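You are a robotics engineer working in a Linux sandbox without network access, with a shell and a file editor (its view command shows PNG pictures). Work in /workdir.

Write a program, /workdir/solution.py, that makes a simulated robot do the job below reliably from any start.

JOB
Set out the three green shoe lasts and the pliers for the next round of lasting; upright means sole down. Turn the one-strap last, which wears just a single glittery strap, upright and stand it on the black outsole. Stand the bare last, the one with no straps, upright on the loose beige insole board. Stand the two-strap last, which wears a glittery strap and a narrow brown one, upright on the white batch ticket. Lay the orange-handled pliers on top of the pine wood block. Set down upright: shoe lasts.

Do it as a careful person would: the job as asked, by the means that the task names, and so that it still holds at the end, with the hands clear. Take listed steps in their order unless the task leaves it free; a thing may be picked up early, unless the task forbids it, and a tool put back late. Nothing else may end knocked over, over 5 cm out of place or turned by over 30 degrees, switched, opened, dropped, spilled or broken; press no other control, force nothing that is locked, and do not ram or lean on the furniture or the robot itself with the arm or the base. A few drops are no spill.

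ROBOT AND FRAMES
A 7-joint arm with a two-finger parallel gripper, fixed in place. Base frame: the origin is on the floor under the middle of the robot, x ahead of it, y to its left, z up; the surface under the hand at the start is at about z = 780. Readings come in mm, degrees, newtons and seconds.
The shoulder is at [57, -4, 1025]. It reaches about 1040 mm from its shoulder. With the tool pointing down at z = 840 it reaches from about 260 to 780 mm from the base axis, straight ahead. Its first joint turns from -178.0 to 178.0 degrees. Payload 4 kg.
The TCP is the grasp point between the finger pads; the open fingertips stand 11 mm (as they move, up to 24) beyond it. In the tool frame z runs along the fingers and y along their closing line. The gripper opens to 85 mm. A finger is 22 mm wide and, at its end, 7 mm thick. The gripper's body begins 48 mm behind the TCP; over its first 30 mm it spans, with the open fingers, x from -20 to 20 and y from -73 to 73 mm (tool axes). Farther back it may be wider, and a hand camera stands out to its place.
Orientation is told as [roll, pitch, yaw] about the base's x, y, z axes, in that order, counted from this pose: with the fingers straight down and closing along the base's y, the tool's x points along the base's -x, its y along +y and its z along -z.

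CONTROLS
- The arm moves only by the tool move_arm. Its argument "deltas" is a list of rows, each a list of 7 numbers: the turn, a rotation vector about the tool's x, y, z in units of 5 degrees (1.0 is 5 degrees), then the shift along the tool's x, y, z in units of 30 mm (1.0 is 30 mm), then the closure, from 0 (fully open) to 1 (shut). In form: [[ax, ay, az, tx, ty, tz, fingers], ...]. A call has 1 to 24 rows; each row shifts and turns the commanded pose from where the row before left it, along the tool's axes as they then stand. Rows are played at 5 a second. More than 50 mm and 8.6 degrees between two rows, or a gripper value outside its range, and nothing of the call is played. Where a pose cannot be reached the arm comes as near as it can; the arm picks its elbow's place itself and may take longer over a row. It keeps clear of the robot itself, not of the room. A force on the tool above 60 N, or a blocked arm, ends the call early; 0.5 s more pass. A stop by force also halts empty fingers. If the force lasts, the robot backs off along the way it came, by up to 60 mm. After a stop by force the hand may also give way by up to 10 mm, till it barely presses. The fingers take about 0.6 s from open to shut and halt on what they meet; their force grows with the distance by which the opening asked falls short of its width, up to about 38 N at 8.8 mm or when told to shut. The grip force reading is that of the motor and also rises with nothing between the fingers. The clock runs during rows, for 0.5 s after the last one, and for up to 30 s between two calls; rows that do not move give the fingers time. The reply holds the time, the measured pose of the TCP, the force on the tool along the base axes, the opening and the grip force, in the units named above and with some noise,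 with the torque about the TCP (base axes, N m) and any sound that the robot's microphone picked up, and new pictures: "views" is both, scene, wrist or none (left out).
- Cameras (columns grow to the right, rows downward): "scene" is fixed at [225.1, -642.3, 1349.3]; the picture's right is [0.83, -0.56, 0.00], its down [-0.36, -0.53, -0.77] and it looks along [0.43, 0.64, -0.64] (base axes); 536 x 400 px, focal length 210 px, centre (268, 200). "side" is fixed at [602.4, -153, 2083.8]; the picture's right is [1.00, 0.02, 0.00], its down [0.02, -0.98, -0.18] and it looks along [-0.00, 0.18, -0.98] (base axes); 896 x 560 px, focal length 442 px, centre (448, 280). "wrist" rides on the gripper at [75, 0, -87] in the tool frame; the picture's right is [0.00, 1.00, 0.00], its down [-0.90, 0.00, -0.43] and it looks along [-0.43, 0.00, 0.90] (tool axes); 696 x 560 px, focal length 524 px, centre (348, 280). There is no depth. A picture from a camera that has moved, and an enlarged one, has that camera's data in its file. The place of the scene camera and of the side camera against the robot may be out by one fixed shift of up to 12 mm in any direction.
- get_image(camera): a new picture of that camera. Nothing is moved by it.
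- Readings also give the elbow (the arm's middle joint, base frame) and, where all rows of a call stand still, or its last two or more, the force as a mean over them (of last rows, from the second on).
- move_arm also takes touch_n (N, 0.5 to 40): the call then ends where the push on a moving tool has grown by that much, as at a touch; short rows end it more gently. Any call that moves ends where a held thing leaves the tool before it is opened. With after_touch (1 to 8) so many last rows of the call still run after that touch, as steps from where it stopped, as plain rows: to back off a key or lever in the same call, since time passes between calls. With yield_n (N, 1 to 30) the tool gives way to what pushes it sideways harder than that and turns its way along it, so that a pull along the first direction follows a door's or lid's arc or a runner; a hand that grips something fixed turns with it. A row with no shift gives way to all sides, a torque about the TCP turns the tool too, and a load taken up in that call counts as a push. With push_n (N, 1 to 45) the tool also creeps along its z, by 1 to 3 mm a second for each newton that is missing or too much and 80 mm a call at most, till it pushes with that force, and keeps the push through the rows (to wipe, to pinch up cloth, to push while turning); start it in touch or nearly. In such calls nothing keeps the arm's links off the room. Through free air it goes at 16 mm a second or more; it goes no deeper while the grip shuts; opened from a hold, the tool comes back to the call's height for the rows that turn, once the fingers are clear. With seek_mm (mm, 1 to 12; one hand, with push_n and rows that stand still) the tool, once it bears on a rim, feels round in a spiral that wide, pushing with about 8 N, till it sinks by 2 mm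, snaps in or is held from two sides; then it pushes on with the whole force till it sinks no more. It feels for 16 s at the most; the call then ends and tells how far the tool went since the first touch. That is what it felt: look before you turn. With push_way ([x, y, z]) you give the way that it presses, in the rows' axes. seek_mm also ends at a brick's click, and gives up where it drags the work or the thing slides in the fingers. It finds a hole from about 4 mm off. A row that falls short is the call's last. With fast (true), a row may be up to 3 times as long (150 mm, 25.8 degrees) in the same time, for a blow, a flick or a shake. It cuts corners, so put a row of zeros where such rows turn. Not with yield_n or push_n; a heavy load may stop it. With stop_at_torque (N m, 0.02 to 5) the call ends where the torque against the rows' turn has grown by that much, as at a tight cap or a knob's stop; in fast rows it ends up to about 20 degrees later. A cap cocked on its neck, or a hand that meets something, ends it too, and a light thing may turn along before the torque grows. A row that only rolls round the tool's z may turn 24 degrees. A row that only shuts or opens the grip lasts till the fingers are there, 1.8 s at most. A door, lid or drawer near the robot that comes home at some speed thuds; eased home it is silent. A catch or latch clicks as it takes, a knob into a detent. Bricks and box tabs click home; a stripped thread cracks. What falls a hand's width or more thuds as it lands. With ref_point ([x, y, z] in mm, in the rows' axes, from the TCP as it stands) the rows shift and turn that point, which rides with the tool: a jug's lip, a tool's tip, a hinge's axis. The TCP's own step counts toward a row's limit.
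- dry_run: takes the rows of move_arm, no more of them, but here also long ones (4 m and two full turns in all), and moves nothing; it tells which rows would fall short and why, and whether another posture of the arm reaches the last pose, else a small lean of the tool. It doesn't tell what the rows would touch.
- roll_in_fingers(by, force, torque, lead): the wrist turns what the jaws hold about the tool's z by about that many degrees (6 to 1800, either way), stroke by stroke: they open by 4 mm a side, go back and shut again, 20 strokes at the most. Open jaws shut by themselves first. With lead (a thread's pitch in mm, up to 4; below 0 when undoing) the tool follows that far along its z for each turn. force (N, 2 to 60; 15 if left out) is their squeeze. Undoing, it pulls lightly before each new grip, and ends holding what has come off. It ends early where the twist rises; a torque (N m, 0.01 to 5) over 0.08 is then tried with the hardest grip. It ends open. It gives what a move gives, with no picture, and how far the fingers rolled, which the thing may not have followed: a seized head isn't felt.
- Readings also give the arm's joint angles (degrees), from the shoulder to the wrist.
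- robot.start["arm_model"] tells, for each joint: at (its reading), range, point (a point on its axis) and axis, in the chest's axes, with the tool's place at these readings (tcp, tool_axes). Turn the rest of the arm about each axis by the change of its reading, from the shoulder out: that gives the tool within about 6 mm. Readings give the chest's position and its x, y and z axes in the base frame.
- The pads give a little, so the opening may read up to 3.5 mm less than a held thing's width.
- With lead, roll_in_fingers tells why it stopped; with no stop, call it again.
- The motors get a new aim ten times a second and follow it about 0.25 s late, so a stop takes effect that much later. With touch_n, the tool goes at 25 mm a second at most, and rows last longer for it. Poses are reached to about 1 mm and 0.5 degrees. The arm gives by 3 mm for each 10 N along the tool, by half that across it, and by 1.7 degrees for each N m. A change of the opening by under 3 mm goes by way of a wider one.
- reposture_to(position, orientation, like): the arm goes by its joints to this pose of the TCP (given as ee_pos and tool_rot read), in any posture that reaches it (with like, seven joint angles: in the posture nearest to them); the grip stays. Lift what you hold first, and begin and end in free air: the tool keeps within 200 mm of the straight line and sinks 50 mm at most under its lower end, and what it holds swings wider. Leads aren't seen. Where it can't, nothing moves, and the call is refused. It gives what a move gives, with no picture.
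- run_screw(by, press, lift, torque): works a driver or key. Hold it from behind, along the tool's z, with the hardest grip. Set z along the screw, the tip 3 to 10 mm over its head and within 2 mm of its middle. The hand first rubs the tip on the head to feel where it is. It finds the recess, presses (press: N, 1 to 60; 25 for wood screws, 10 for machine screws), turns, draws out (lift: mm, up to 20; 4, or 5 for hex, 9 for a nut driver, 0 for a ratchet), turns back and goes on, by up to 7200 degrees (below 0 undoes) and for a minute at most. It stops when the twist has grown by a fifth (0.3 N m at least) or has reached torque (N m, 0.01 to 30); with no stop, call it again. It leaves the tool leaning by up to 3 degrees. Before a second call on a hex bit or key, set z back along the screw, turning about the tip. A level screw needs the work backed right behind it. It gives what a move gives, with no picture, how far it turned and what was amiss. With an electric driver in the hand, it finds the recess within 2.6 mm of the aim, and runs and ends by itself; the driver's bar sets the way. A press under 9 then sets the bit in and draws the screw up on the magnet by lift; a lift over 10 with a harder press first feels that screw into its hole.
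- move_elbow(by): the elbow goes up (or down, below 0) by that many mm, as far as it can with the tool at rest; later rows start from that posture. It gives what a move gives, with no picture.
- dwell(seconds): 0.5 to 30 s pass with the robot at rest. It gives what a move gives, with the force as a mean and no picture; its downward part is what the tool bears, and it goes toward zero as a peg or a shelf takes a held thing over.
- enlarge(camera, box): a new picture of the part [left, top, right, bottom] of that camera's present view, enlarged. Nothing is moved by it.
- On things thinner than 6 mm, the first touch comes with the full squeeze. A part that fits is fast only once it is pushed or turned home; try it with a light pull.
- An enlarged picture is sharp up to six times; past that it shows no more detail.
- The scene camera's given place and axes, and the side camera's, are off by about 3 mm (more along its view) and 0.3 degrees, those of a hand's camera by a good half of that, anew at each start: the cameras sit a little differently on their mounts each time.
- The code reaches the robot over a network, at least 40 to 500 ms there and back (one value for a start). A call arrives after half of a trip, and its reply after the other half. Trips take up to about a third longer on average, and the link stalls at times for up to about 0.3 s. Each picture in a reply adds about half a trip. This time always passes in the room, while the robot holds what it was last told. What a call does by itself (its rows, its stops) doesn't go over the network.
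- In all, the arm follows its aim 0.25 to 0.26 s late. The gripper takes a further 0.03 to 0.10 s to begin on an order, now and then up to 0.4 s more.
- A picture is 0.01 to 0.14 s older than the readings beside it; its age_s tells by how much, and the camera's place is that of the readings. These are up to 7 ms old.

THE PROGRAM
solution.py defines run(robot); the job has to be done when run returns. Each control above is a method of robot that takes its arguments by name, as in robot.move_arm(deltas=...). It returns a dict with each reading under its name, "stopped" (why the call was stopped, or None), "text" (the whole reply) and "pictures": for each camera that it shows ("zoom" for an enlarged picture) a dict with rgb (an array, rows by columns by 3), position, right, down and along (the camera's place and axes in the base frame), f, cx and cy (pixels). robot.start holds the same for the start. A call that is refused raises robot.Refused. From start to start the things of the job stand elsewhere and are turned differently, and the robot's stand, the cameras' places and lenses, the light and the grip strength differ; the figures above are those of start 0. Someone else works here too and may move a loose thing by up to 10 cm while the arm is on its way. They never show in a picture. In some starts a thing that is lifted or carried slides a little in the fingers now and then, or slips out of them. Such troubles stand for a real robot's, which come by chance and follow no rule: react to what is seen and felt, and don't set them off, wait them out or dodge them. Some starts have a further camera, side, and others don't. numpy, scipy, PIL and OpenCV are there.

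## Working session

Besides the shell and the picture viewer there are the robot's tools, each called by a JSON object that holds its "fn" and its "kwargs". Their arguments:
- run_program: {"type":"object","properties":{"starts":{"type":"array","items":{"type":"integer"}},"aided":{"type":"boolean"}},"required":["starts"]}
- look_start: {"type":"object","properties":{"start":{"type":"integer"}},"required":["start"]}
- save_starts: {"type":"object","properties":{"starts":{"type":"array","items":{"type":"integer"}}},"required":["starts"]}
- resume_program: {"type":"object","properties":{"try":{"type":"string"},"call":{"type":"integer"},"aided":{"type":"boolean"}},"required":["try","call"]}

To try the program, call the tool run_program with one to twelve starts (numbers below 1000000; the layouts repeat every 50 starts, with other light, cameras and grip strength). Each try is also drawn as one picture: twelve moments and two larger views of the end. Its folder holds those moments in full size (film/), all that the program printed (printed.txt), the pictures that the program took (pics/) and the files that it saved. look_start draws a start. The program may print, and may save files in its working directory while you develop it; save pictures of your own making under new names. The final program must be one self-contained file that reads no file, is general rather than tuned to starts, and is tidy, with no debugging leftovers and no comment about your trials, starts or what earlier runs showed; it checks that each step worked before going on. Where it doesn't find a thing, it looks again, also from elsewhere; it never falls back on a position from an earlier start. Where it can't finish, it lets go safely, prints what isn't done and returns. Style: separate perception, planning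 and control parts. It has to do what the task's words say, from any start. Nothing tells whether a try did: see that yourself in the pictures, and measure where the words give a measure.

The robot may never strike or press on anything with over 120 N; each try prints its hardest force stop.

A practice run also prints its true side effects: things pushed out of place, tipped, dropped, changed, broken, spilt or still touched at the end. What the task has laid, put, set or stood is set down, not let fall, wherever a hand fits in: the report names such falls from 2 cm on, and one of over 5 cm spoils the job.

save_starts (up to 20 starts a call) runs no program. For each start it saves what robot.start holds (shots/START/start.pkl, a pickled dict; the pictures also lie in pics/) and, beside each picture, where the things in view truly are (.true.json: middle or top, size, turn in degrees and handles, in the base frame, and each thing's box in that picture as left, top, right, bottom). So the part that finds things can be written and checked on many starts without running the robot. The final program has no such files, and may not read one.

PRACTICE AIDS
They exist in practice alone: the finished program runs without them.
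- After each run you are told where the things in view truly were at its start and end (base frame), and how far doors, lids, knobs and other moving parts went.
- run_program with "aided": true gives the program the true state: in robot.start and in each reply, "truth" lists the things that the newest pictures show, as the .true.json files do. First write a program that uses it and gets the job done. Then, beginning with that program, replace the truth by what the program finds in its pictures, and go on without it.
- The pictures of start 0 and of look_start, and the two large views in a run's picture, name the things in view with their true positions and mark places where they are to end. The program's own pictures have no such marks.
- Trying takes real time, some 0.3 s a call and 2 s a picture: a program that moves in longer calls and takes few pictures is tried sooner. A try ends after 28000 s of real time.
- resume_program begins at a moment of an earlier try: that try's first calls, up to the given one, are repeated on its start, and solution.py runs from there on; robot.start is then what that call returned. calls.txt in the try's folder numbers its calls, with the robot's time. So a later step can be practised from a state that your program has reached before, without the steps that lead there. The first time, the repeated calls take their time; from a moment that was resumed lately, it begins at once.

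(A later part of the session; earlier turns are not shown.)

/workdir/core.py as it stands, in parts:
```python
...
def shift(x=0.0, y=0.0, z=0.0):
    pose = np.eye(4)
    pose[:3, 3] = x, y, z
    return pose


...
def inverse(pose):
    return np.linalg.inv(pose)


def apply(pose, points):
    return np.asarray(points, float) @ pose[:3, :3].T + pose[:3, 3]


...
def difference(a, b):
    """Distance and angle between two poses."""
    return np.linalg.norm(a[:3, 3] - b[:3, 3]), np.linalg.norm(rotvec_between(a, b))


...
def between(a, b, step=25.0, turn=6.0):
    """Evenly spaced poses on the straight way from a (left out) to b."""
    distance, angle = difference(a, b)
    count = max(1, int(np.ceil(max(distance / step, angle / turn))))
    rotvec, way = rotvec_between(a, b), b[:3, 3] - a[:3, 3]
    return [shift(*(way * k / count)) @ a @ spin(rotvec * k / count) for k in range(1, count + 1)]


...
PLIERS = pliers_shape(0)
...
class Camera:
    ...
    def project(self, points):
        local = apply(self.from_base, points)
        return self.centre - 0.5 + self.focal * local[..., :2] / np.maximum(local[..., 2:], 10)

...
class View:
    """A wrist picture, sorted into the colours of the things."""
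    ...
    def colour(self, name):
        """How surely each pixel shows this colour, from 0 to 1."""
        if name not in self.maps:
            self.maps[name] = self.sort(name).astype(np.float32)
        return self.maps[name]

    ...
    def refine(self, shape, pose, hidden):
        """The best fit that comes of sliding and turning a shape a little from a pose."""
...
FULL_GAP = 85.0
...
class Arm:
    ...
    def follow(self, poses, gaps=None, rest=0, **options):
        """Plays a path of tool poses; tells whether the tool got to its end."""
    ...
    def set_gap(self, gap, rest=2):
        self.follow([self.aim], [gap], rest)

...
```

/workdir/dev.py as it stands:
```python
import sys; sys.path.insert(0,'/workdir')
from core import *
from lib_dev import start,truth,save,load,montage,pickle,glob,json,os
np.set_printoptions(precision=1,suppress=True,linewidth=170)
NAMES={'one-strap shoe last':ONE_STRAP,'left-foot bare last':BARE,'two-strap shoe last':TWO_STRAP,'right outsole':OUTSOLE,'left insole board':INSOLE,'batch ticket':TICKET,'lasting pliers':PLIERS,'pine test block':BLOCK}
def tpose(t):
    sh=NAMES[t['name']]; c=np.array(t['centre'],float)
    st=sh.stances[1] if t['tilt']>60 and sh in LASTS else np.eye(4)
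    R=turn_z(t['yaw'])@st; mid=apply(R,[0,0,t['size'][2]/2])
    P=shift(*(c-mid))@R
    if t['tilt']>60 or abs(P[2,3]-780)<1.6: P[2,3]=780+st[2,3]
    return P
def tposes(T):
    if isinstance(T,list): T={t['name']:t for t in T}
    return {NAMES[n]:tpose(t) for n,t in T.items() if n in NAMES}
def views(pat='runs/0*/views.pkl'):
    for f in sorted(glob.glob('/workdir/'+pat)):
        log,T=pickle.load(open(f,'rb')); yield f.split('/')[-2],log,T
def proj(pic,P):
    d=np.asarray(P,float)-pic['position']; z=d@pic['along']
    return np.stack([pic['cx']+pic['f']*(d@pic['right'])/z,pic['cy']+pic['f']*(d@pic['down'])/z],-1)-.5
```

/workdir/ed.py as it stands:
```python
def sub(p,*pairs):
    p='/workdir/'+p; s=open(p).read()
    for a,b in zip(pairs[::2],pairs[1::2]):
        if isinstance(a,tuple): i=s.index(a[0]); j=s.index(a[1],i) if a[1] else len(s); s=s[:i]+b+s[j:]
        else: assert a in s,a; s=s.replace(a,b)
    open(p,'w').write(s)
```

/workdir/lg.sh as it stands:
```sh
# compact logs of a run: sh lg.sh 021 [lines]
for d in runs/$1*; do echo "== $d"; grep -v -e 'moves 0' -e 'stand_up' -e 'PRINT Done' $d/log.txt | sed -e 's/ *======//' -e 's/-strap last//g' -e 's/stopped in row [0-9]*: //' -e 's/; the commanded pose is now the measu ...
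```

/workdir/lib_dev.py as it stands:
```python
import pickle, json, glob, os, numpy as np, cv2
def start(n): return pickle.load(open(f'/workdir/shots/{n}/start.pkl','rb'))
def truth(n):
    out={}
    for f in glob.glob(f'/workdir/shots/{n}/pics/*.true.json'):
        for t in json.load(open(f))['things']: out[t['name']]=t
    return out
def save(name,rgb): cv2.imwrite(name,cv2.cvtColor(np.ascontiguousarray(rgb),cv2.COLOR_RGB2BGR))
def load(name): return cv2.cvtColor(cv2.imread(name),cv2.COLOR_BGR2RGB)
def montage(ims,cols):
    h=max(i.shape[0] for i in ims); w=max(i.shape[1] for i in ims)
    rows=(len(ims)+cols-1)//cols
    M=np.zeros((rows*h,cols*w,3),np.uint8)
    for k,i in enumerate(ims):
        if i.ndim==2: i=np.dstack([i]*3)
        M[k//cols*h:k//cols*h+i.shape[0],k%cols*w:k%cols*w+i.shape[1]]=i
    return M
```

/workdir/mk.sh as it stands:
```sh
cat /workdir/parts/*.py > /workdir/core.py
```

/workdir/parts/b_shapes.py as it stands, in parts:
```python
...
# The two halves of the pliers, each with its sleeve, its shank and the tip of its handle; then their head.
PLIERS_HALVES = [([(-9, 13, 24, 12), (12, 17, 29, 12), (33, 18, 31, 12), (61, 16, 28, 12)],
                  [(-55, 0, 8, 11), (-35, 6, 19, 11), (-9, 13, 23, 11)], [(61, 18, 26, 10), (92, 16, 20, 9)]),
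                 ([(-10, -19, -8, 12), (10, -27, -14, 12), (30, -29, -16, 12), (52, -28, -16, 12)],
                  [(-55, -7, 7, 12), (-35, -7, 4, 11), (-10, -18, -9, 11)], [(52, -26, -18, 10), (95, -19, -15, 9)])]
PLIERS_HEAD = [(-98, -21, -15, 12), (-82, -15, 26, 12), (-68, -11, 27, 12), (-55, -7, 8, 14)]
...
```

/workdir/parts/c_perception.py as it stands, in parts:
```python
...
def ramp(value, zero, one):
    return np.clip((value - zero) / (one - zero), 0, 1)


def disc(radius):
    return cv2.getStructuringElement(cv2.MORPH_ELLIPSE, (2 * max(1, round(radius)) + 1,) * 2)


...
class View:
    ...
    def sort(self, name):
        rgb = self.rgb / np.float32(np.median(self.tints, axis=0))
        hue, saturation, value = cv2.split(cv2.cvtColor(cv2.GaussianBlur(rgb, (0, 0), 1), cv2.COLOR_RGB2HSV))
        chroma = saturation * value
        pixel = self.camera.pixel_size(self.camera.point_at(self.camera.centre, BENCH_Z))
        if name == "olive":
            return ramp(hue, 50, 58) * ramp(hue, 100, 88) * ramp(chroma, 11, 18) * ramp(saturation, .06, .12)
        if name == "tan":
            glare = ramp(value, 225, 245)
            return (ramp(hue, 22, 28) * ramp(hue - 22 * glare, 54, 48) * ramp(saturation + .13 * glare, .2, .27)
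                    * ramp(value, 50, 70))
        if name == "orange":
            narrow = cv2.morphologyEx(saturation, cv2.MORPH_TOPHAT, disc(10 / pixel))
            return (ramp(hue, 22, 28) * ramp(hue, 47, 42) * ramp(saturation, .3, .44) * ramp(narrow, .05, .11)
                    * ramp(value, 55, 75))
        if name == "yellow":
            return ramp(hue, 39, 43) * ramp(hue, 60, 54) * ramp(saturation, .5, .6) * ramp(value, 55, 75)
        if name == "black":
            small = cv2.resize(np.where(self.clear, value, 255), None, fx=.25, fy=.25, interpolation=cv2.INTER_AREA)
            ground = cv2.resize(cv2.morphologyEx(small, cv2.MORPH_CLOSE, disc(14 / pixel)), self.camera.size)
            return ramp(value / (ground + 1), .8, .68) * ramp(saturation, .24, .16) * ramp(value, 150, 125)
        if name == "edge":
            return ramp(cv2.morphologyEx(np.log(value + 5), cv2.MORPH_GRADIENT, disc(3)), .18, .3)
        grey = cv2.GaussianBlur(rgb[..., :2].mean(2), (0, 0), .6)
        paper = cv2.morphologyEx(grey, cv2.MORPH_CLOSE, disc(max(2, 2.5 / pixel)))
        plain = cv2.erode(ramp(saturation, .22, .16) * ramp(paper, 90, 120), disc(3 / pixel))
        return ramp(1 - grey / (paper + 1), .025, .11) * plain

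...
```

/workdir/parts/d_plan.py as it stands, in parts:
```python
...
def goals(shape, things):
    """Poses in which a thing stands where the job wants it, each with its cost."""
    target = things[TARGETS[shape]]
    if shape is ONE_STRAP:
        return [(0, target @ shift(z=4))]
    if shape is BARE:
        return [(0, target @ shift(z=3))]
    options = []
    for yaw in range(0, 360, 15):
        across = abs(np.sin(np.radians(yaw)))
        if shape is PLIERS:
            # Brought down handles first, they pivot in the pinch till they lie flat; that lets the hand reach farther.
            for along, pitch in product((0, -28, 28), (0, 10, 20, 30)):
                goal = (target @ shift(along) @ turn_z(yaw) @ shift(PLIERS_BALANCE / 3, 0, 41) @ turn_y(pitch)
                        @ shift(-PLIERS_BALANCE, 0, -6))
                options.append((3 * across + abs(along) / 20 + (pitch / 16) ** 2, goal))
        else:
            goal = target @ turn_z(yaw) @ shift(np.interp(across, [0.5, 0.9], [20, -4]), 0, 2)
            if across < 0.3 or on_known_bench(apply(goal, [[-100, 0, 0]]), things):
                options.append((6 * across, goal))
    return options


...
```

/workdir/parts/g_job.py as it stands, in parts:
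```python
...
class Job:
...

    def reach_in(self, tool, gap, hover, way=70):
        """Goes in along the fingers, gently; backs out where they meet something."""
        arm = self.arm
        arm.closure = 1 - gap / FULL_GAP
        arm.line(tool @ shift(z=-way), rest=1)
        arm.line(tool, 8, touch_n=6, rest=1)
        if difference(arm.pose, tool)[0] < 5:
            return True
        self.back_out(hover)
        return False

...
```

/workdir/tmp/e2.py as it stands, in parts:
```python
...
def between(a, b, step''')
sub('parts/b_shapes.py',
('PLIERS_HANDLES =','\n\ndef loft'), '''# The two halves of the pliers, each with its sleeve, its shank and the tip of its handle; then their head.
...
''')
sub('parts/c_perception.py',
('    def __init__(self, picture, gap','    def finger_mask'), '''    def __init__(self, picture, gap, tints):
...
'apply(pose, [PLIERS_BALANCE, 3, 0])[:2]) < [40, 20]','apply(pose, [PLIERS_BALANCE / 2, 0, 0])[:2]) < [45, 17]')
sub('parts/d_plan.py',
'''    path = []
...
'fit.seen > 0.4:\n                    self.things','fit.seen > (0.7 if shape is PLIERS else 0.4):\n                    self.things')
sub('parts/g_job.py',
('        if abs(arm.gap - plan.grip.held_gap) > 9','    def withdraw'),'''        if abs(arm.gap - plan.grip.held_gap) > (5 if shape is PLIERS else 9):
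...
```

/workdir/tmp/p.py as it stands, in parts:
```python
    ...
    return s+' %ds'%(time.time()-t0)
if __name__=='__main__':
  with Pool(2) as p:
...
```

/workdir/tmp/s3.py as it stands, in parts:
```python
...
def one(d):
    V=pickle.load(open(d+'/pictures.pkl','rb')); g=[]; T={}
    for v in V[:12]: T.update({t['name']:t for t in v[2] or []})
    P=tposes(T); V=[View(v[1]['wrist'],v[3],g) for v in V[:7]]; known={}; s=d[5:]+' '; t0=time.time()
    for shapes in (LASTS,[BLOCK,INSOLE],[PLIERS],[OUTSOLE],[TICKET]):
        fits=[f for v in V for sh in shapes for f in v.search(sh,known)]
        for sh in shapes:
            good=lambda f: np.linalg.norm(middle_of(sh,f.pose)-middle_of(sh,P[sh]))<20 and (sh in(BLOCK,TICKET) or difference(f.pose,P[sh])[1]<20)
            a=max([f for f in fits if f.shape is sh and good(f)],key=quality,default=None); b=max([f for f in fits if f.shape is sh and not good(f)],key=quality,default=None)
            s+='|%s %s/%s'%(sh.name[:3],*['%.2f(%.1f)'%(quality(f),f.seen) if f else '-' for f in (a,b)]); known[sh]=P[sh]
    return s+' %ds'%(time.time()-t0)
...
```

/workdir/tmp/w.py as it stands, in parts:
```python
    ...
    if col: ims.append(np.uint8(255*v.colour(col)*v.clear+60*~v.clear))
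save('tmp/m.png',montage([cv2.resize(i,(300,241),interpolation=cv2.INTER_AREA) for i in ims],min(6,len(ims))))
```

{"fn": "run_program", "kwargs": {"starts": [0,8,24,16,10,19], "aided": true}}

```text
start 0: the program ran to its end; ended at 345 s after 129 calls; force stops 0; side effects: none; picture: runs/021_start0/film.png
truly, at the start (base frame, mm): one-strap shoe last middle [842.0, -93.0, 812.0], turned -161.0 degrees; right outsole middle [405.0, 1.0, 782.0], turned 78.0 degrees; left-foot bare last middle [786.0, 372.0, 830.0], turned 70.0 degrees; left insole board middle [421.0, 666.0, 804.0], turned 111.0 degrees; two-strap shoe last middle [743.0, 76.0, 832.0], turned -3.0 degrees; batch ticket middle [560.0, -137.0, 781.0], turned -125.0 degrees; lasting pliers middle [437.0, -422.0, 787.0], turned -6.0 degrees; pine test block middle [756.0, -453.0, 797.0], turned 13.0 degrees
truly, at the end (base frame, mm): one-strap shoe last middle [402.0, -4.0, 836.0], turned 78.0 degrees; right outsole middle [405.0, 1.0, 782.0], turned 78.0 degrees; left-foot bare last middle [424.0, 669.0, 835.0], turned 110.0 degrees; left insole board middle [421.0, 666.0, 804.0], turned 111.0 degrees; two-strap shoe last middle [545.0, -156.0, 834.0], turned -126.0 degrees; batch ticket middle [560.0, -138.0, 781.0], turned -125.0 degrees; lasting pliers middle [749.0, -450.0, 822.0], turned 163.0 degrees; pine test block middle [756.0, -453.0, 797.0], turned 13.0 degrees; pliers handle middle [749.0, -464.0, 821.0], turned to -0.0 degrees (shut 0.0, open 32.0); air stapler middle [507.0, -606.0, 801.0], turned 99.0 degrees; stapler trigger middle [536.0, -607.0, 800.0], turned to -0.0 degrees (shut 0.0, open 24.0); safety foot middle [612.0, -628.0, 796.0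], slid to -0.0 (shut 0.0, open 5.0); magazine cover middle [495.0, -677.0, 799.0], slid to 0.0 (shut 0.0, open 105.0); air coupler middle [392.0, -629.0, 800.0], turned 99.0 degrees
truly, parts that move: pliers handle turns from 0 (shut) to 32 (open) degrees: 1.5 at the start, -0 to 1.5 on the way, -0 at the end; stapler trigger turns from 0 (shut) to 24 (open) degrees: -0 at the start, -0 to -0 on the way, -0 at the end; magazine cover slides from 0 (shut) to 105 (open) mm: 0 at the start, 0 to 0 on the way, 0 at the end; safety foot slides from 0 (shut) to 5 (open) mm: -0 at the start, -0 to -0 on the way, -0 at the end; power switch turns from 0 (shut) to 90 (open) degrees: 90 at the start, 90 to 90 on the way, 90 at the end; stand pin turns from 0 (shut) to 360 (open) degrees: 0 at the start, 0 to 0 on the way, 0 at the end
Done: the three lasts and the pliers are set out.

start 8: the program ran to its end; ended at 373 s after 143 calls; force stops 0; side effects: none; picture: runs/021_start8/film.png
truly, at the start (base frame, mm): one-strap shoe last middle [766.0, 424.0, 812.0], turned -116.0 degrees; right outsole middle [444.0, 117.0, 782.0], turned -45.0 degrees; left-foot bare last middle [319.0, 751.0, 830.0], turned 126.0 degrees; left insole board middle [138.0, 558.0, 804.0], turned -10.0 degrees; two-strap shoe last middle [579.0, 573.0, 832.0], turned 41.0 degrees; batch ticket middle [549.0, 224.0, 781.0], turned -38.0 degrees; lasting pliers middle [729.0, 69.0, 787.0], turned -45.0 degrees; pine test block middle [1020.0, 162.0, 797.0], turned 5.0 degrees
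truly, at the end (base frame, mm): one-strap shoe last middle [447.0, 116.0, 836.0], turned -45.0 degrees; right outsole middle [444.0, 117.0, 782.0], turned -45.0 degrees; left-foot bare last middle [135.0, 555.0, 834.0], turned -10.0 degrees; left insole board middle [138.0, 558.0, 804.0], turned -10.0 degrees; two-strap shoe last middle [566.0, 206.0, 833.0], turned -38.0 degrees; batch ticket middle [567.0, 212.0, 781.0], turned -38.0 degrees; lasting pliers middle [988.0, 161.0, 822.0], turned -174.0 degrees; pine test block middle [1020.0, 162.0, 797.0], turned 5.0 degrees; pliers handle middle [993.0, 148.0, 821.0], turned to -0.0 degrees (shut 0.0, open 32.0); air stapler middle [894.0, -176.0, 801.0], turned 144.0 degrees
truly, parts that move: pliers handle turns from 0 (shut) to 32 (open) degrees: 1.5 at the start, -0 to 1.5 on the way, -0 at the end; magazine cover slides from 0 (shut) to 105 (open) mm: 0 at the start, 0 to 0 on the way, 0 at the end
Done: the three lasts and the pliers are set out.

start 24: the program ran to its end; ended at 349 s after 123 calls; force stops 0; side effects: none; picture: runs/021_start24/film.png
truly, at the start (base frame, mm): one-strap shoe last middle [731.0, 389.0, 812.0], turned -116.0 degrees; right outsole middle [409.0, 81.0, 782.0], turned -45.0 degrees; left-foot bare last middle [426.0, 523.0, 830.0], turned -37.0 degrees; left insole board middle [62.0, 565.0, 804.0], turned -159.0 degrees; two-strap shoe last middle [330.0, 312.0, 832.0], turned -49.0 degrees; batch ticket middle [548.0, 137.0, 781.0], turned 21.0 degrees; lasting pliers middle [705.0, -6.0, 787.0], turned 148.0 degrees; pine test block middle [863.0, 117.0, 797.0], turned -48.0 degrees
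truly, at the end (base frame, mm): one-strap shoe last middle [410.0, 82.0, 836.0], turned -46.0 degrees; right outsole middle [409.0, 81.0, 782.0], turned -45.0 degrees; left-foot bare last middle [65.0, 565.0, 834.0], turned -159.0 degrees; left insole board middle [62.0, 565.0, 804.0], turned -159.0 degrees; two-strap shoe last middle [568.0, 139.0, 834.0], turned 6.0 degrees; batch ticket middle [548.0, 137.0, 781.0], turned 21.0 degrees; lasting pliers middle [855.0, 120.0, 822.0], turned 162.0 degrees; pine test block middle [863.0, 117.0, 797.0], turned -48.0 degrees; pliers handle middle [855.0, 107.0, 821.0], turned to -0.0 degrees (shut 0.0, open 32.0); air stapler middle [858.0, -211.0, 801.0], turned 144.0 degrees; stapler trigger middle [879.0, -191.0, 800.0], turned to -0.0 degrees (shut 0.0, open 24.0); safety foot middle [948.0, -152.0, 796.0], slid to -0.0 (shut 0.0, open 5.0)
truly, parts that move: pliers handle turns from 0 (shut) to 32 (open) degrees: 1.5 at the start, -0 to 1.5 on the way, -0 at the end; stapler trigger turns from 0 (shut) to 24 (open) degrees: -0 at the start, -0 to -0 on the way, -0 at the end; safety foot slides from 0 (shut) to 5 (open) mm: -0 at the start, -0 to -0 on the way, -0 at the end; magazine cover slides from 0 (shut) to 105 (open) mm: 0 at the start, 0 to 0 on the way, 0 at the end; staple carton flap turns from 0 (shut) to 88 (open) degrees: 86 at the start, 86 to 86 on the way, 86 at the end
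Done: the three lasts and the pliers are set out.

start 16: the program ran to its end; ended at 479 s after 164 calls; force stops 0; side effects: none; picture: runs/021_start16/film.png
truly, at the start (base frame, mm): one-strap shoe last middle [842.0, 107.0, 812.0], turned -161.0 degrees; right outsole middle [459.0, 148.0, 782.0], turned -10.0 degrees; left-foot bare last middle [532.0, 411.0, 830.0], turned -89.0 degrees; left insole board middle [703.0, 676.0, 804.0], turned 35.0 degrees; two-strap shoe last middle [743.0, 276.0, 832.0], turned -3.0 degrees; batch ticket middle [517.0, 34.0, 781.0], turned 6.0 degrees; lasting pliers middle [432.0, -112.0, 787.0], turned -123.0 degrees; pine test block middle [869.0, -224.0, 797.0], turned 17.0 degrees; pliers handle middle [446.0, -117.0, 786.0], turned to 1.5 degrees (shut 0.0, open 32.0)
truly, at the end (base frame, mm): one-strap shoe last middle [454.0, 146.0, 836.0], turned -10.0 degrees; right outsole middle [459.0, 148.0, 782.0], turned -10.0 degrees; left-foot bare last middle [706.0, 675.0, 835.0], turned 35.0 degrees; left insole board middle [704.0, 676.0, 804.0], turned 35.0 degrees; two-strap shoe last middle [535.0, 34.0, 833.0], turned 6.0 degrees; batch ticket middle [527.0, 35.0, 781.0], turned 6.0 degrees; lasting pliers middle [853.0, -228.0, 822.0], turned -163.0 degrees; pine test block middle [869.0, -224.0, 797.0], turned 17.0 degrees; pliers handle middle [860.0, -240.0, 821.0], turned to 0.0 degrees (shut 0.0, open 32.0); safety foot middle [612.0, -428.0, 796.0], slid to -0.0 (shut 0.0, open 5.0); air stapler middle [507.0, -406.0, 801.0], turned 99.0 degrees
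truly, parts that move: pliers handle turns from 0 (shut) to 32 (open) degrees: 1.5 at the start, -0 to 1.5 on the way, 0 at the end; magazine cover slides from 0 (shut) to 105 (open) mm: 0 at the start, 0 to 0 on the way, 0 at the end; staple carton flap turns from 0 (shut) to 88 (open) degrees: 86 at the start, 86 to 86 on the way, 86 at the end; safety foot slides from 0 (shut) to 5 (open) mm: -0 at the start, -0 to -0 on the way, -0 at the end; stand pin turns from 0 (shut) to 360 (open) degrees: 0 at the start, 0 to 0 on the way, 0 at the end; stand wing screw turns from 0 (shut) to 180 (open) degrees: 0 at the start, 0 to 0 on the way, 0 at the end
Done: the three lasts and the pliers are set out.

start 10: the program ran to its end; ended at 321 s after 126 calls; force stops 0; side effects: none; picture: runs/021_start10/film.png
truly, at the start (base frame, mm): one-strap shoe last middle [731.0, 389.0, 812.0], turned -116.0 degrees; right outsole middle [451.0, 134.0, 782.0], turned -48.0 degrees; left-foot bare last middle [258.0, 753.0, 830.0], turned 128.0 degrees; left insole board middle [131.0, 360.0, 804.0], turned -49.0 degrees; two-strap shoe last middle [542.0, 438.0, 832.0], turned 42.0 degrees; batch ticket middle [584.0, 173.0, 781.0], turned -45.0 degrees; lasting pliers middle [683.0, -88.0, 787.0], turned 71.0 degrees; pine test block middle [946.0, 210.0, 797.0], turned -102.0 degrees; pliers handle middle [668.0, -87.0, 786.0], turned to 1.5 degrees (shut 0.0, open 32.0)
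truly, at the end (base frame, mm): one-strap shoe last middle [450.0, 135.0, 836.0], turned -48.0 degrees; right outsole middle [451.0, 134.0, 782.0], turned -48.0 degrees; left-foot bare last middle [128.0, 363.0, 834.0], turned -50.0 degrees; left insole board middle [131.0, 360.0, 804.0], turned -49.0 degrees; two-strap shoe last middle [597.0, 164.0, 833.0], turned -45.0 degrees; batch ticket middle [584.0, 172.0, 781.0], turned -45.0 degrees; lasting pliers middle [937.0, 205.0, 822.0], turned -146.0 degrees; pine test block middle [946.0, 210.0, 797.0], turned -102.0 degrees; pliers handle middle [947.0, 196.0, 821.0], turned to -0.0 degrees (shut 0.0, open 32.0); medium heel band middle [1002.0, 385.0, 804.0]; air stapler middle [858.0, -211.0, 801.0], turned 144.0 degrees
truly, parts that move: pliers handle turns from 0 (shut) to 32 (open) degrees: 1.5 at the start, -0 to 1.5 on the way, -0 at the end; magazine cover slides from 0 (shut) to 105 (open) mm: 0 at the start, 0 to 0 on the way, 0 at the end; stapler trigger turns from 0 (shut) to 24 (open) degrees: -0 at the start, -0 to -0 on the way, -0 at the end; stand pin turns from 0 (shut) to 360 (open) degrees: 0 at the start, 0 to 0 on the way, 0 at the end
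Done: the three lasts and the pliers are set out.

start 19: the program ran to its end; ended at 556 s after 257 calls; force stops 0; side effects: none; picture: runs/021_start19/film.png
truly, at the start (base frame, mm): one-strap shoe last middle [731.0, 388.0, 812.0], turned -116.0 degrees; right outsole middle [407.0, 137.0, 782.0], turned -66.0 degrees; left-foot bare last middle [353.0, 694.0, 830.0], turned 161.0 degrees; left insole board middle [111.0, 548.0, 804.0], turned 97.0 degrees; two-strap shoe last middle [583.0, 575.0, 832.0], turned 41.0 degrees; batch ticket middle [584.0, 172.0, 781.0], turned -45.0 degrees; lasting pliers middle [641.0, -80.0, 787.0], turned 38.0 degrees; pine test block middle [880.0, 205.0, 797.0], turned -179.0 degrees; pliers handle middle [629.0, -71.0, 786.0], turned to 1.5 degrees (shut 0.0, open 32.0)
truly, at the end (base frame, mm): one-strap shoe last middle [405.0, 138.0, 836.0], turned -66.0 degrees; right outsole middle [407.0, 137.0, 782.0], turned -66.0 degrees; left-foot bare last middle [113.0, 549.0, 834.0], turned 96.0 degrees; left insole board middle [111.0, 548.0, 804.0], turned 97.0 degrees; two-strap shoe last middle [599.0, 159.0, 834.0], turned -45.0 degrees; batch ticket middle [584.0, 172.0, 781.0], turned -45.0 degrees; lasting pliers middle [870.0, 203.0, 822.0], turned -179.0 degrees; pine test block middle [880.0, 205.0, 797.0], turned -180.0 degrees
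truly, parts that move: pliers handle turns from 0 (shut) to 32 (open) degrees: 1.5 at the start, -0 to 1.5 on the way, 0.1 at the end; stapler trigger turns from 0 (shut) to 24 (open) degrees: -0 at the start, -0 to -0 on the way, -0 at the end; magazine cover slides from 0 (shut) to 105 (open) mm: 0 at the start, 0 to 0 on the way, 0 at the end; safety foot slides from 0 (shut) to 5 (open) mm: -0 at the start, -0 to -0 on the way, -0 at the end; staple carton flap turns from 0 (shut) to 88 (open) degrees: 86 at the start, 86 to 86 on the way, 86 at the end; stand pin turns from 0 (shut) to 360 (open) degrees: 0 at the start, 0 to 0 on the way, 0 at the end
Not done: the pliers on the pine block, as the pliers cannot be found.
```

```bash
cd /workdir && sh lg.sh 021 36
```

```text
== runs/021_start0
 21  87 survey sta  (56s)
 25  96 approach one l38 s-70 H True
 28 103 set_gap 34 F37 
 40 135 approach one l20 s0 H True
 43 143 set_gap 68 F38 
 48 154   touch [398, -23, 836] [0, -0, -5] 67.7 [([402, -4, 836], 0)]
 55 170 best_fit outsole 0.06 seen 0.35 [369 -94 780] y63 t0 d99 
 55 170 set_out one moves 2 (6s)
 61 185 approach bare last l-35 s0 T True
 64 192 set_gap 51 F38 
 69 203   touch [432, 645, 861] [-0, -1, -3] 51.2 [([424, 669, 835], 0)]
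 74 212 set_out bare last moves 1 
 80 227 approach two l-15 s0 T True
 83 235 set_gap 58 F38 
 88 245   touch [554, -143, 848] [-0, 0, -4] 57.9 [([545, -156, 834], 0)]
 95 261 set_out two moves 1 
102 281 approach pliers l16 s-1 H True
105 290 set_gap 39 F38 
112 305   touch [761, -457, 841] [0, 0, -0] 38.8 [([749, -450, 822], 0)]
117 315 set_out pliers moves 1 (5s)
129 344 END one [-6  2  4] y0 t0; bar [ 2 -4  5] y-1 t0; two [23 -2  2] y-1 t0; pli [-6  4 35] y150 t0;
== runs/021_start10
 18  39 survey sta  (57s)
 23  83 approach one l38 s-70 H True
 26  90 set_gap 36 F35 
 39 125 approach one l20 s0 T True
 42 132 set_gap 67 F36 
 47 142   touch [435, 150, 835] [0, -0, -4] 67.4 [([451, 134, 836], 0)]
 52 153 set_out one moves 2 (8s)
 59 172 approach bare last l-25 s0 H True
 62 179 set_gap 54 F36 
 69 193   touch [116, 375, 857] [-0, -0, -6] 53.4 [([128, 362, 834], 1)]
 74 201 set_out bare last moves 1 
 80 216 approach two l12 s0 T True
 83 223 set_gap 66 F36 
 88 232   touch [582, 178, 834] [-0, 0, -4] 65.7 [([597, 164, 833], 1)]
 93 242 set_out two moves 1 
102 262 approach pliers l24 s-1 H True
105 270 set_gap 38 F35 
111 284   touch [947, 207, 841] [-1, -0, 0] 37.6 [([937, 205, 822], 3)]
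116 294 set_out pliers moves 1 
126 321 END one [-1  0  4] y0 t0; bar [-4  0  4] y-1 t0; two [15  4  0] y0 t0; pli [ 7 -8 35] y-44 t0;
== runs/021_start16
 15  30 survey one err [5.1 0.4 0] 1; sta ; pin err [-4.8 -2.   0. ] 1; pli err [ 5.4 -1.3  0. ] 0 (47s)
 20  75 approach one l38 s-70 H True
 23  83 set_gap 33 F35 
 37 129 approach one l20 s0 T True
 40 137 set_gap 67 F34 
 47 152   touch [436, 148, 837] [0, -0, -5] 66.8 [([454, 146, 836], 0)]
 52 163 best_fit outsole 0.24 seen 0.03 [492 138 780] y-9 t0 d34 
 52 163 set_out one moves 2 (9s)
 61 187 approach bare last l-35 s-20 T False
 71 225 approach bare last l12 s0 T True
 74 234 set_gap 66 F34 
 81 248   touch [556, 391, 834] [0, 0, -3] 65.1 [([564, 410, 830], 0)]
 96 295   reposture
 98 297 approach bare last l-45 s0 T True
101 305 set_gap 45 F35 
105 315   touch [681, 656, 873] [-0, -0, -2] 42.5 [([705, 674, 835], 0)]
115 358   reposture
117 359 set_out bare last moves 3 (21s)
123 375 approach two l-15 s0 T True
126 384 set_gap 58 F35 
131 395   TRUE batch ticket [517, 34, 781] 6.0 -> [526, 35, 781] 6.0 1
131 395   touch [520, 32, 850] [0, 0, -5] 56.8 [([534, 35, 834], 1)]
136 405 set_out two moves 1 
142 420 approach pliers l24 s-1 H True
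145 429 set_gap 38 F35 
150 441   touch [868, -226, 842] [-0, 0, -1] 37.3 [([853, -228, 822], 1)]
155 453 best_fit pliers 0.73 seen 1.00 [849 -229 815] y-164 t0 d8 
155 453 set_out pliers moves 1 
164 479 END one [-5 -3  4] y0 t0; bar [ 1 -2  5] y0 t0; two [ 8 -2  0] y0 t0; pli [-16   1  35] y180 t0;
== runs/021_start19
 15  26 survey sta  (47s)
 19  65 approach one l38 s-70 H True
 22  71 set_gap 35 F28 
 35 107 approach one l20 s0 T True
 38 114 set_gap 67 F30 
 43 124   touch [397, 156, 837] [0, 0, -5] 67.1 [([405, 138, 836], 0)]
 49 136 best_fit outsole 0.21 seen 0.84 [301 87 780] y-170 t0 d115 
 49 136 set_out one moves 2 
 55 148 approach bare last l20 s7 T True
 58 155 set_gap 66 F28 
 63 165   touch [110, 526, 838] [0, -0, -4] 66.1 [([112, 548, 834], 0)]
 68 173 set_out bare last moves 1 
 74 187 approach two l-15 s0 T True
 77 194 set_gap 60 F29 
 82 203   touch [588, 168, 845] [-1, 0, -6] 60.2 [([598, 159, 834], 1)]
 88 216 set_out two moves 1 
 96 236 approach pliers l8 s0 H True
 99 243 set_gap 38 F29 
105 259   touch [885, 199, 841] [0, 0, 0] 37.7 [([870, 203, 822], 1)]
110 271 best_fit pliers 0.44 seen 1.00 [868 202 815] y-180 t0 d5 (10s)
112 284 best_fit pliers 0.43 seen 1.00 [867 202 815] y-180 t0 d6 (10s)
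114 297 best_fit pliers 0.47 seen 1.00 [870 202 815] y180 t0 d2 (10s)
116 310 best_fit pliers 0.44 seen 1.00 [867 203 815] y-179 t0 d6 (9s)
162 394 survey sta  
165 402 best_fit outsole 0.21 seen 0.85 [298 85 780] y-169 t0 d118 
213 485 survey sta  
256 553 survey sta  
257 556 PRINT Not done: the pliers on the pine block, as the pliers cannot be found.
257 556 END one [-2 -1  4] y0 t0; bar [ 1 -2  4] y-1 t0; two [20  1  2] y0 t0; pli [10  2 35] y1 t0;
== runs/021_start24
 22  84 survey sta  (58s)
 26 107 approach one l38 s-70 H True
 29 114 set_gap 34 F26 
 41 149 approach one l20 s0 T True
 44 157 set_gap 66 F26 
 50 168   touch [391, 97, 853] [0, 1, -5] 59.7 [([407, 79, 840], 4)]
 55 179 best_fit outsole 0.26 seen 0.35 [439 12 780] y106 t0 d74 
 55 179 set_out one moves 2 (5s)
 61 195 approach bare last l20 s0 H True
 64 202 set_gap 66 F25 
 69 213   touch [83, 572, 843] [-0, -0, -4] 64.0 [([66, 563, 836], 4)]
 76 227 set_out bare last moves 1 
 84 248 approach two l20 s0 T True
 87 256 set_gap 67 F26 
 91 265   touch [546, 137, 832] [0, -0, -6] 66.9 [([568, 139, 834], 0)]
 96 274 set_out two moves 1 (8s)
102 292 approach pliers l16 s-1 H True
105 300 set_gap 38 F25 
109 310   touch [868, 112, 842] [-0, 0, -1] 38.5 [([855, 120, 822], 0)]
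114 321 set_out pliers moves 1 (5s)
116 326 best_fit outsole 0.23 seen 0.35 [438 12 780] y106 t0 d73 
123 348 END one [0 1 4] y-1 t0; bar [-3  1  4] y0 t0; two [19 -5  2] y-15 t0; pli [-8 -4 35] y-150 t0;
== runs/021_start8
 23  81 survey sta ; pli err [5.3 0.5 0. ] 2 (51s)
 27 102 approach one l46 s-62 H True
 30 108 set_gap 36 F20 
 41 139 approach one l20 s0 T True
 44 146 set_gap 66 F20 
 49 156   touch [429, 132, 837] [-1, 0, -5] 66.4 [([447, 116, 836], 0)]
 55 169 best_fit outsole 0.14 seen 0.37 [476 46 780] y104 t0 d76 
 55 169 set_out one moves 2 
 61 182 approach bare last l-15 s7 T True
 64 189 set_gap 58 F20 
 70 201   touch [121, 562, 862] [-0, -0, -4] 52.9 [([134, 558, 838], 8)]
 76 213 set_out bare last moves 1 
 82 230 approach two l-15 s0 T True
 85 236 set_gap 58 F19 
 89 244   TRUE batch ticket [549, 224, 781] -38.0 -> [553, 222, 781] -38.0 0
 90 246   TRUE batch ticket [553, 222, 781] -38.0 -> [567, 212, 781] -38.0 0
 90 246   touch [552, 216, 851] [-0, 0, -5] 55.7 [([566, 206, 833], 1)]
 97 261 set_out two moves 1 (8s)
103 281 approach pliers l0 s0 H True
106 289 set_gap 39 F20 
110 297   touch [755, 103, 803] [-0, 0, -1] 38.0 [([755, 80, 787], 0)]
117 308 locate pine block [1026 162 780] y5 t0 err [ 6.3 -0.3  0. ] 0 
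119 313 approach pliers l32 s-2 H True
122 321 set_gap 38 F20 
127 333   touch [996, 159, 842] [0, 0, 0] 37.1 [([988, 161, 822], 0)]
134 346 set_out pliers moves 2 (16s)
136 350 best_fit outsole 0.20 seen 0.37 [479 45 780] y105 t0 d79 
143 372 END one [3 1 4] y0 t0; bar [-2 -3  4] y0 t0; two [ 3 -5  0] y0 t0; pli [-32   2  35] y-179 t0;
```

```bash
cd /workdir && cat > tmp/pb.py <<'E'
# rectified crops of the pliers + orange map
from dev import *
def cases(pat):
  for d in sorted(glob.glob('runs/'+pat)):
    V=pickle.load(open(d+'/pictures.pkl','rb')); g=[]; [View(v[1]['wrist'],v[3],g) for v in V[:8]]; T={}; got={}
    for n,pics,t,gap in V:
        T.update({x['name']:x for x in t or []})
        if 'lasting pliers' not in T: continue
        P=tpose(T['lasting pliers']); pic=pics['wrist']; uv=proj(pic,P[:3,3]); dist=np.linalg.norm(pic['position']-P[:3,3])
        if abs(uv[0]-348)<70 and abs(uv[1]-280)<70 and 340<dist<450: got.setdefault(P[2,3]>800,(n,View(pic,gap,g),P,tposes(T)))
    for k,v in got.items(): yield (d[5:],k)+v
if __name__=='__main__':
  C=list(cases('0[12][16]*')); pickle.dump([(c[0],c[1],c[2],c[3],c[4],{k.name:p for k,p in c[5].items()}) for c in C],open('tmp/pb.pkl','wb'))
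  ims=[]
  for name,on,n,v,P,T in C:
    f=v.refine(PLIERS,P,{}); print(name,on,n,'%.2f'%f.agreement,(inverse(P)@f.pose)[:2,3],end=' | ')
    if not on: continue
    xs,ys=np.meshgrid(np.arange(-40,90,.6),np.arange(50,-50,-.6)); uv=v.camera.project(apply(P,np.stack([xs,ys,0*xs+8],-1))).astype(np.float32)
    R=lambda a:cv2.remap(a,uv[...,0],uv[...,1],cv2.INTER_LINEAR)
    h,s,val=cv2.split(cv2.cvtColor(cv2.GaussianBlur(v.rgb/np.float32(np.median(v.tints,0)),(0,0),1),cv2.COLOR_RGB2HSV))
    g=lambda a:np.uint8(np.clip(R(a),0,255))[...,None].repeat(3,2)
    ims.append(np.vstack([np.uint8(R(v.rgb)),g(255*s),g(255*v.colour('orange'))]))
  save('tmp/m.png',np.hstack(ims))
E
./py tmp/pb.py
```

```text
Traceback (most recent call last):
  File "/workdir/tmp/pb.py", line 13, in <module>
    C=list(cases('0[12][16]*')); pickle.dump([(c[0],c[1],c[2],c[3],c[4],{k.name:p for k,p in c[5].items()}) for c in C],open('tmp/pb.pkl','wb'))
  File "/workdir/tmp/pb.py", line 5, in cases
    V=pickle.load(open(d+'/pictures.pkl','rb')); g=[]; [View(v[1]['wrist'],v[3],g) for v in V[:8]]; T={}; got={}
                  ~~~~^^^^^^^^^^^^^^^^^^^^^^^^
FileNotFoundError: [Errno 2] No such file or directory: 'runs/011_start0/pictures.pkl'
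```

View /workdir/tmp/m.png

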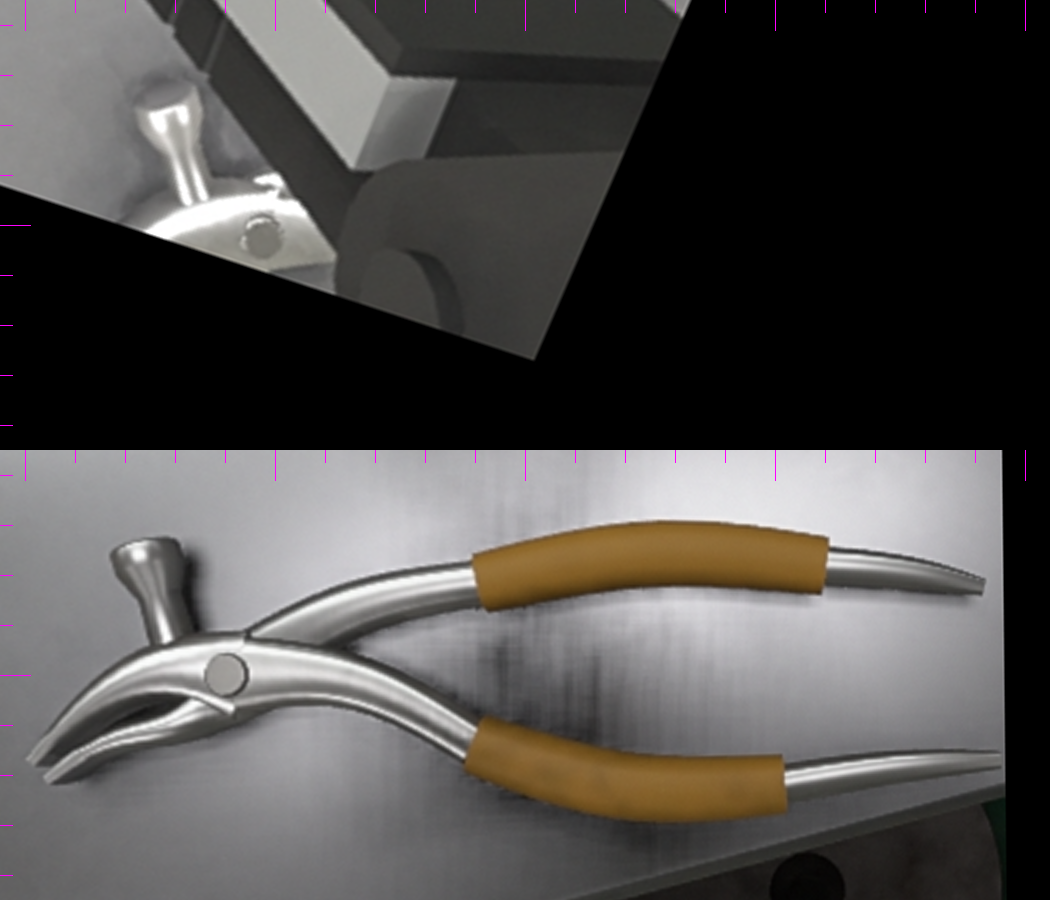

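```bash
cd /workdir && sed -i "s/for d in sorted(glob.glob('runs\/'+pat)):/for d in [f[:-13] for f in sorted(glob.glob('runs\/'+pat+'\/pictures.pkl'))]:/" tmp/pb.py && ./py tmp/pb.py
```

```text
016_start0 False 19 0.74 [0.6 0.4] | 016_start0 True 463 0.65 [ 2.9 -0.6] | 016_start14 False 87 0.82 [ 3.1 -1.2] | 016_start14 True 144 0.55 [-1.4  1. ] | 016_start24 False 492 0.78 [-0.1  1.3] | 016_start8 False 90 0.77 [ 0.9 -0.2] | 021_start0 False 19 0.75 [1.6 0.1] | 021_start0 True 117 0.74 [1.4 1.1] | 021_start10 False 95 0.78 [1.5 0.9] | 021_start10 True 116 0.70 [-0.5 -1.5] | 021_start16 False 138 0.85 [ 2.9 -1.3] | 021_start16 True 155 0.71 [1.9 0. ] | 021_start19 False 90 0.84 [-0.1  0.6] | 021_start19 True 110 0.47 [1.2 0.2] | 021_start24 False 98 0.79 [-0.4  1.3] | 021_start24 True 114 0.72 [0.3 0.5] | 021_start8 False 99 0.77 [1.7 0.8] | 021_start8 True 134 0.68 [-1.   0.4] | 
```

View /workdir/tmp/m.png

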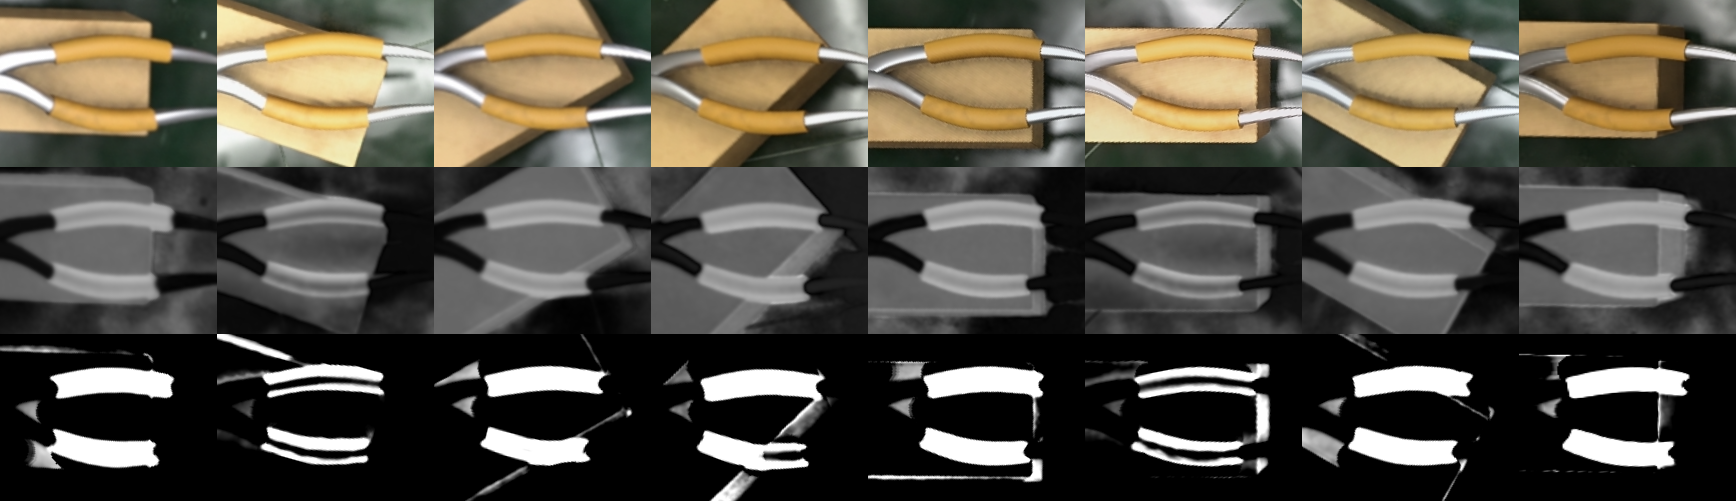

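```bash
cd /workdir && cat > tmp/e4.py <<'E'
from ed import sub
sub('parts/c_perception.py',('            return (ramp(hue, 22, 28) * ramp(hue, 47, 42)','        if name == "yellow"'),'''            strips = (ramp(hue, 22, 28) * ramp(hue, 47, 42) * ramp(saturation, .3, .44) * ramp(narrow, .05, .11)
                      * ramp(value, 55, 75))
            whole = cv2.morphologyEx(strips, cv2.MORPH_CLOSE, disc(3.5 / pixel))  # a gleam splits a sleeve in two
            return cv2.morphologyEx(whole, cv2.MORPH_OPEN, disc(2.5 / pixel))
''')
sub('parts/d_plan.py','np.interp(across, [0.5, 0.9], [20, -4])','np.interp(across, [0.5, 0.9], [12, -4])')
E
./py tmp/e4.py; ./py tmp/pb.py
```

```text
016_start0 False 19 0.73 [0.6 0.4] | 016_start0 True 463 0.67 [ 3.2 -0.2] | 016_start14 False 87 0.82 [ 2.4 -0.8] | 016_start14 True 144 0.79 [-2.2  0.7] | 016_start24 False 492 0.78 [-1.   1.5] | 016_start8 False 90 0.76 [1.2 0.4] | 021_start0 False 19 0.74 [1.6 0.1] | 021_start0 True 117 0.75 [0.6 0.6] | 021_start10 False 95 0.77 [1.5 0.9] | 021_start10 True 116 0.73 [ 1.  -1.4] | 021_start16 False 138 0.85 [ 3.6 -1.2] | 021_start16 True 155 0.74 [ 1.6 -0. ] | 021_start19 False 90 0.83 [-0.1  0.6] | 021_start19 True 110 0.62 [1.8 0.4] | 021_start24 False 98 0.78 [-0.4  1.3] | 021_start24 True 114 0.73 [0.3 0.3] | 021_start8 False 99 0.77 [2.3 1. ] | 021_start8 True 134 0.70 [-1.1 -0.2] | 
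```

```bash
cd /workdir && cat > tmp/e5.py <<'E'
from ed import sub
sub('parts/b_shapes.py','[(-9, 13, 24, 12), (12, 17, 29, 12), (33, 18, 31, 12), (61, 16, 28, 12)]','[(-8, 13, 24, 12), (13, 17, 29, 12), (34, 18, 31, 12), (62, 16, 28, 12)]',
'[(-10, -19, -8, 12), (10, -27, -14, 12), (30, -29, -16, 12), (52, -28, -16, 12)]','[(-9, -19, -8, 12), (11, -27, -14, 12), (31, -29, -16, 12), (53, -28, -16, 12)]',
'(-9, 13, 23, 11)], [(61,','(-8, 13, 23, 11)], [(62,','(-10, -18, -9, 11)], [(52,','(-9, -18, -9, 11)], [(53,')
sub('parts/g_job.py',('    def reach_in','        if difference(arm.pose, tool)'),'''    def reach_in(self, tool, gap, hover):
        """Goes in along the fingers, gently; backs out where they meet something."""
        arm, before = self.arm, tool @ shift(z=-70)
        if gap < FULL_GAP:
            arm.set_gap(gap)
        arm.follow(between(arm.aim, before, 10) + between(before, tool, 8), touch_n=6, rest=1)
''')
E
./py tmp/e5.py; sh mk.sh
cat > an.sh <<'E'
# anomalies only: sh an.sh 021 [lines]
for d in runs/$1*; do echo "== $d"; grep -v -e 'moves 0' -e 'stand_up' -e 'PRINT Done' -e ' True *$' -e ' True (.*s)$' -e ' set_gap' -e ' touch ' -e 'survey sta  ' -e 'best_fit outsole 0.[0-3]' -e 'one-strap last moves 2' -e '[^e]-strap last moves 1' -e 'bare last moves 1' -e 'pliers moves 1' $d/log.txt | sed -e 's/ *======//' -e 's/-strap last//g' -e 's/stopped in row [0-9]*: //' -e 's/; the commanded pose is now the measured one//' -e 's/\.[0-9]\([],]\)/\1/g' | cut -c1-150 | head -${2:-20}; done
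E
```

```text
(no output)
```

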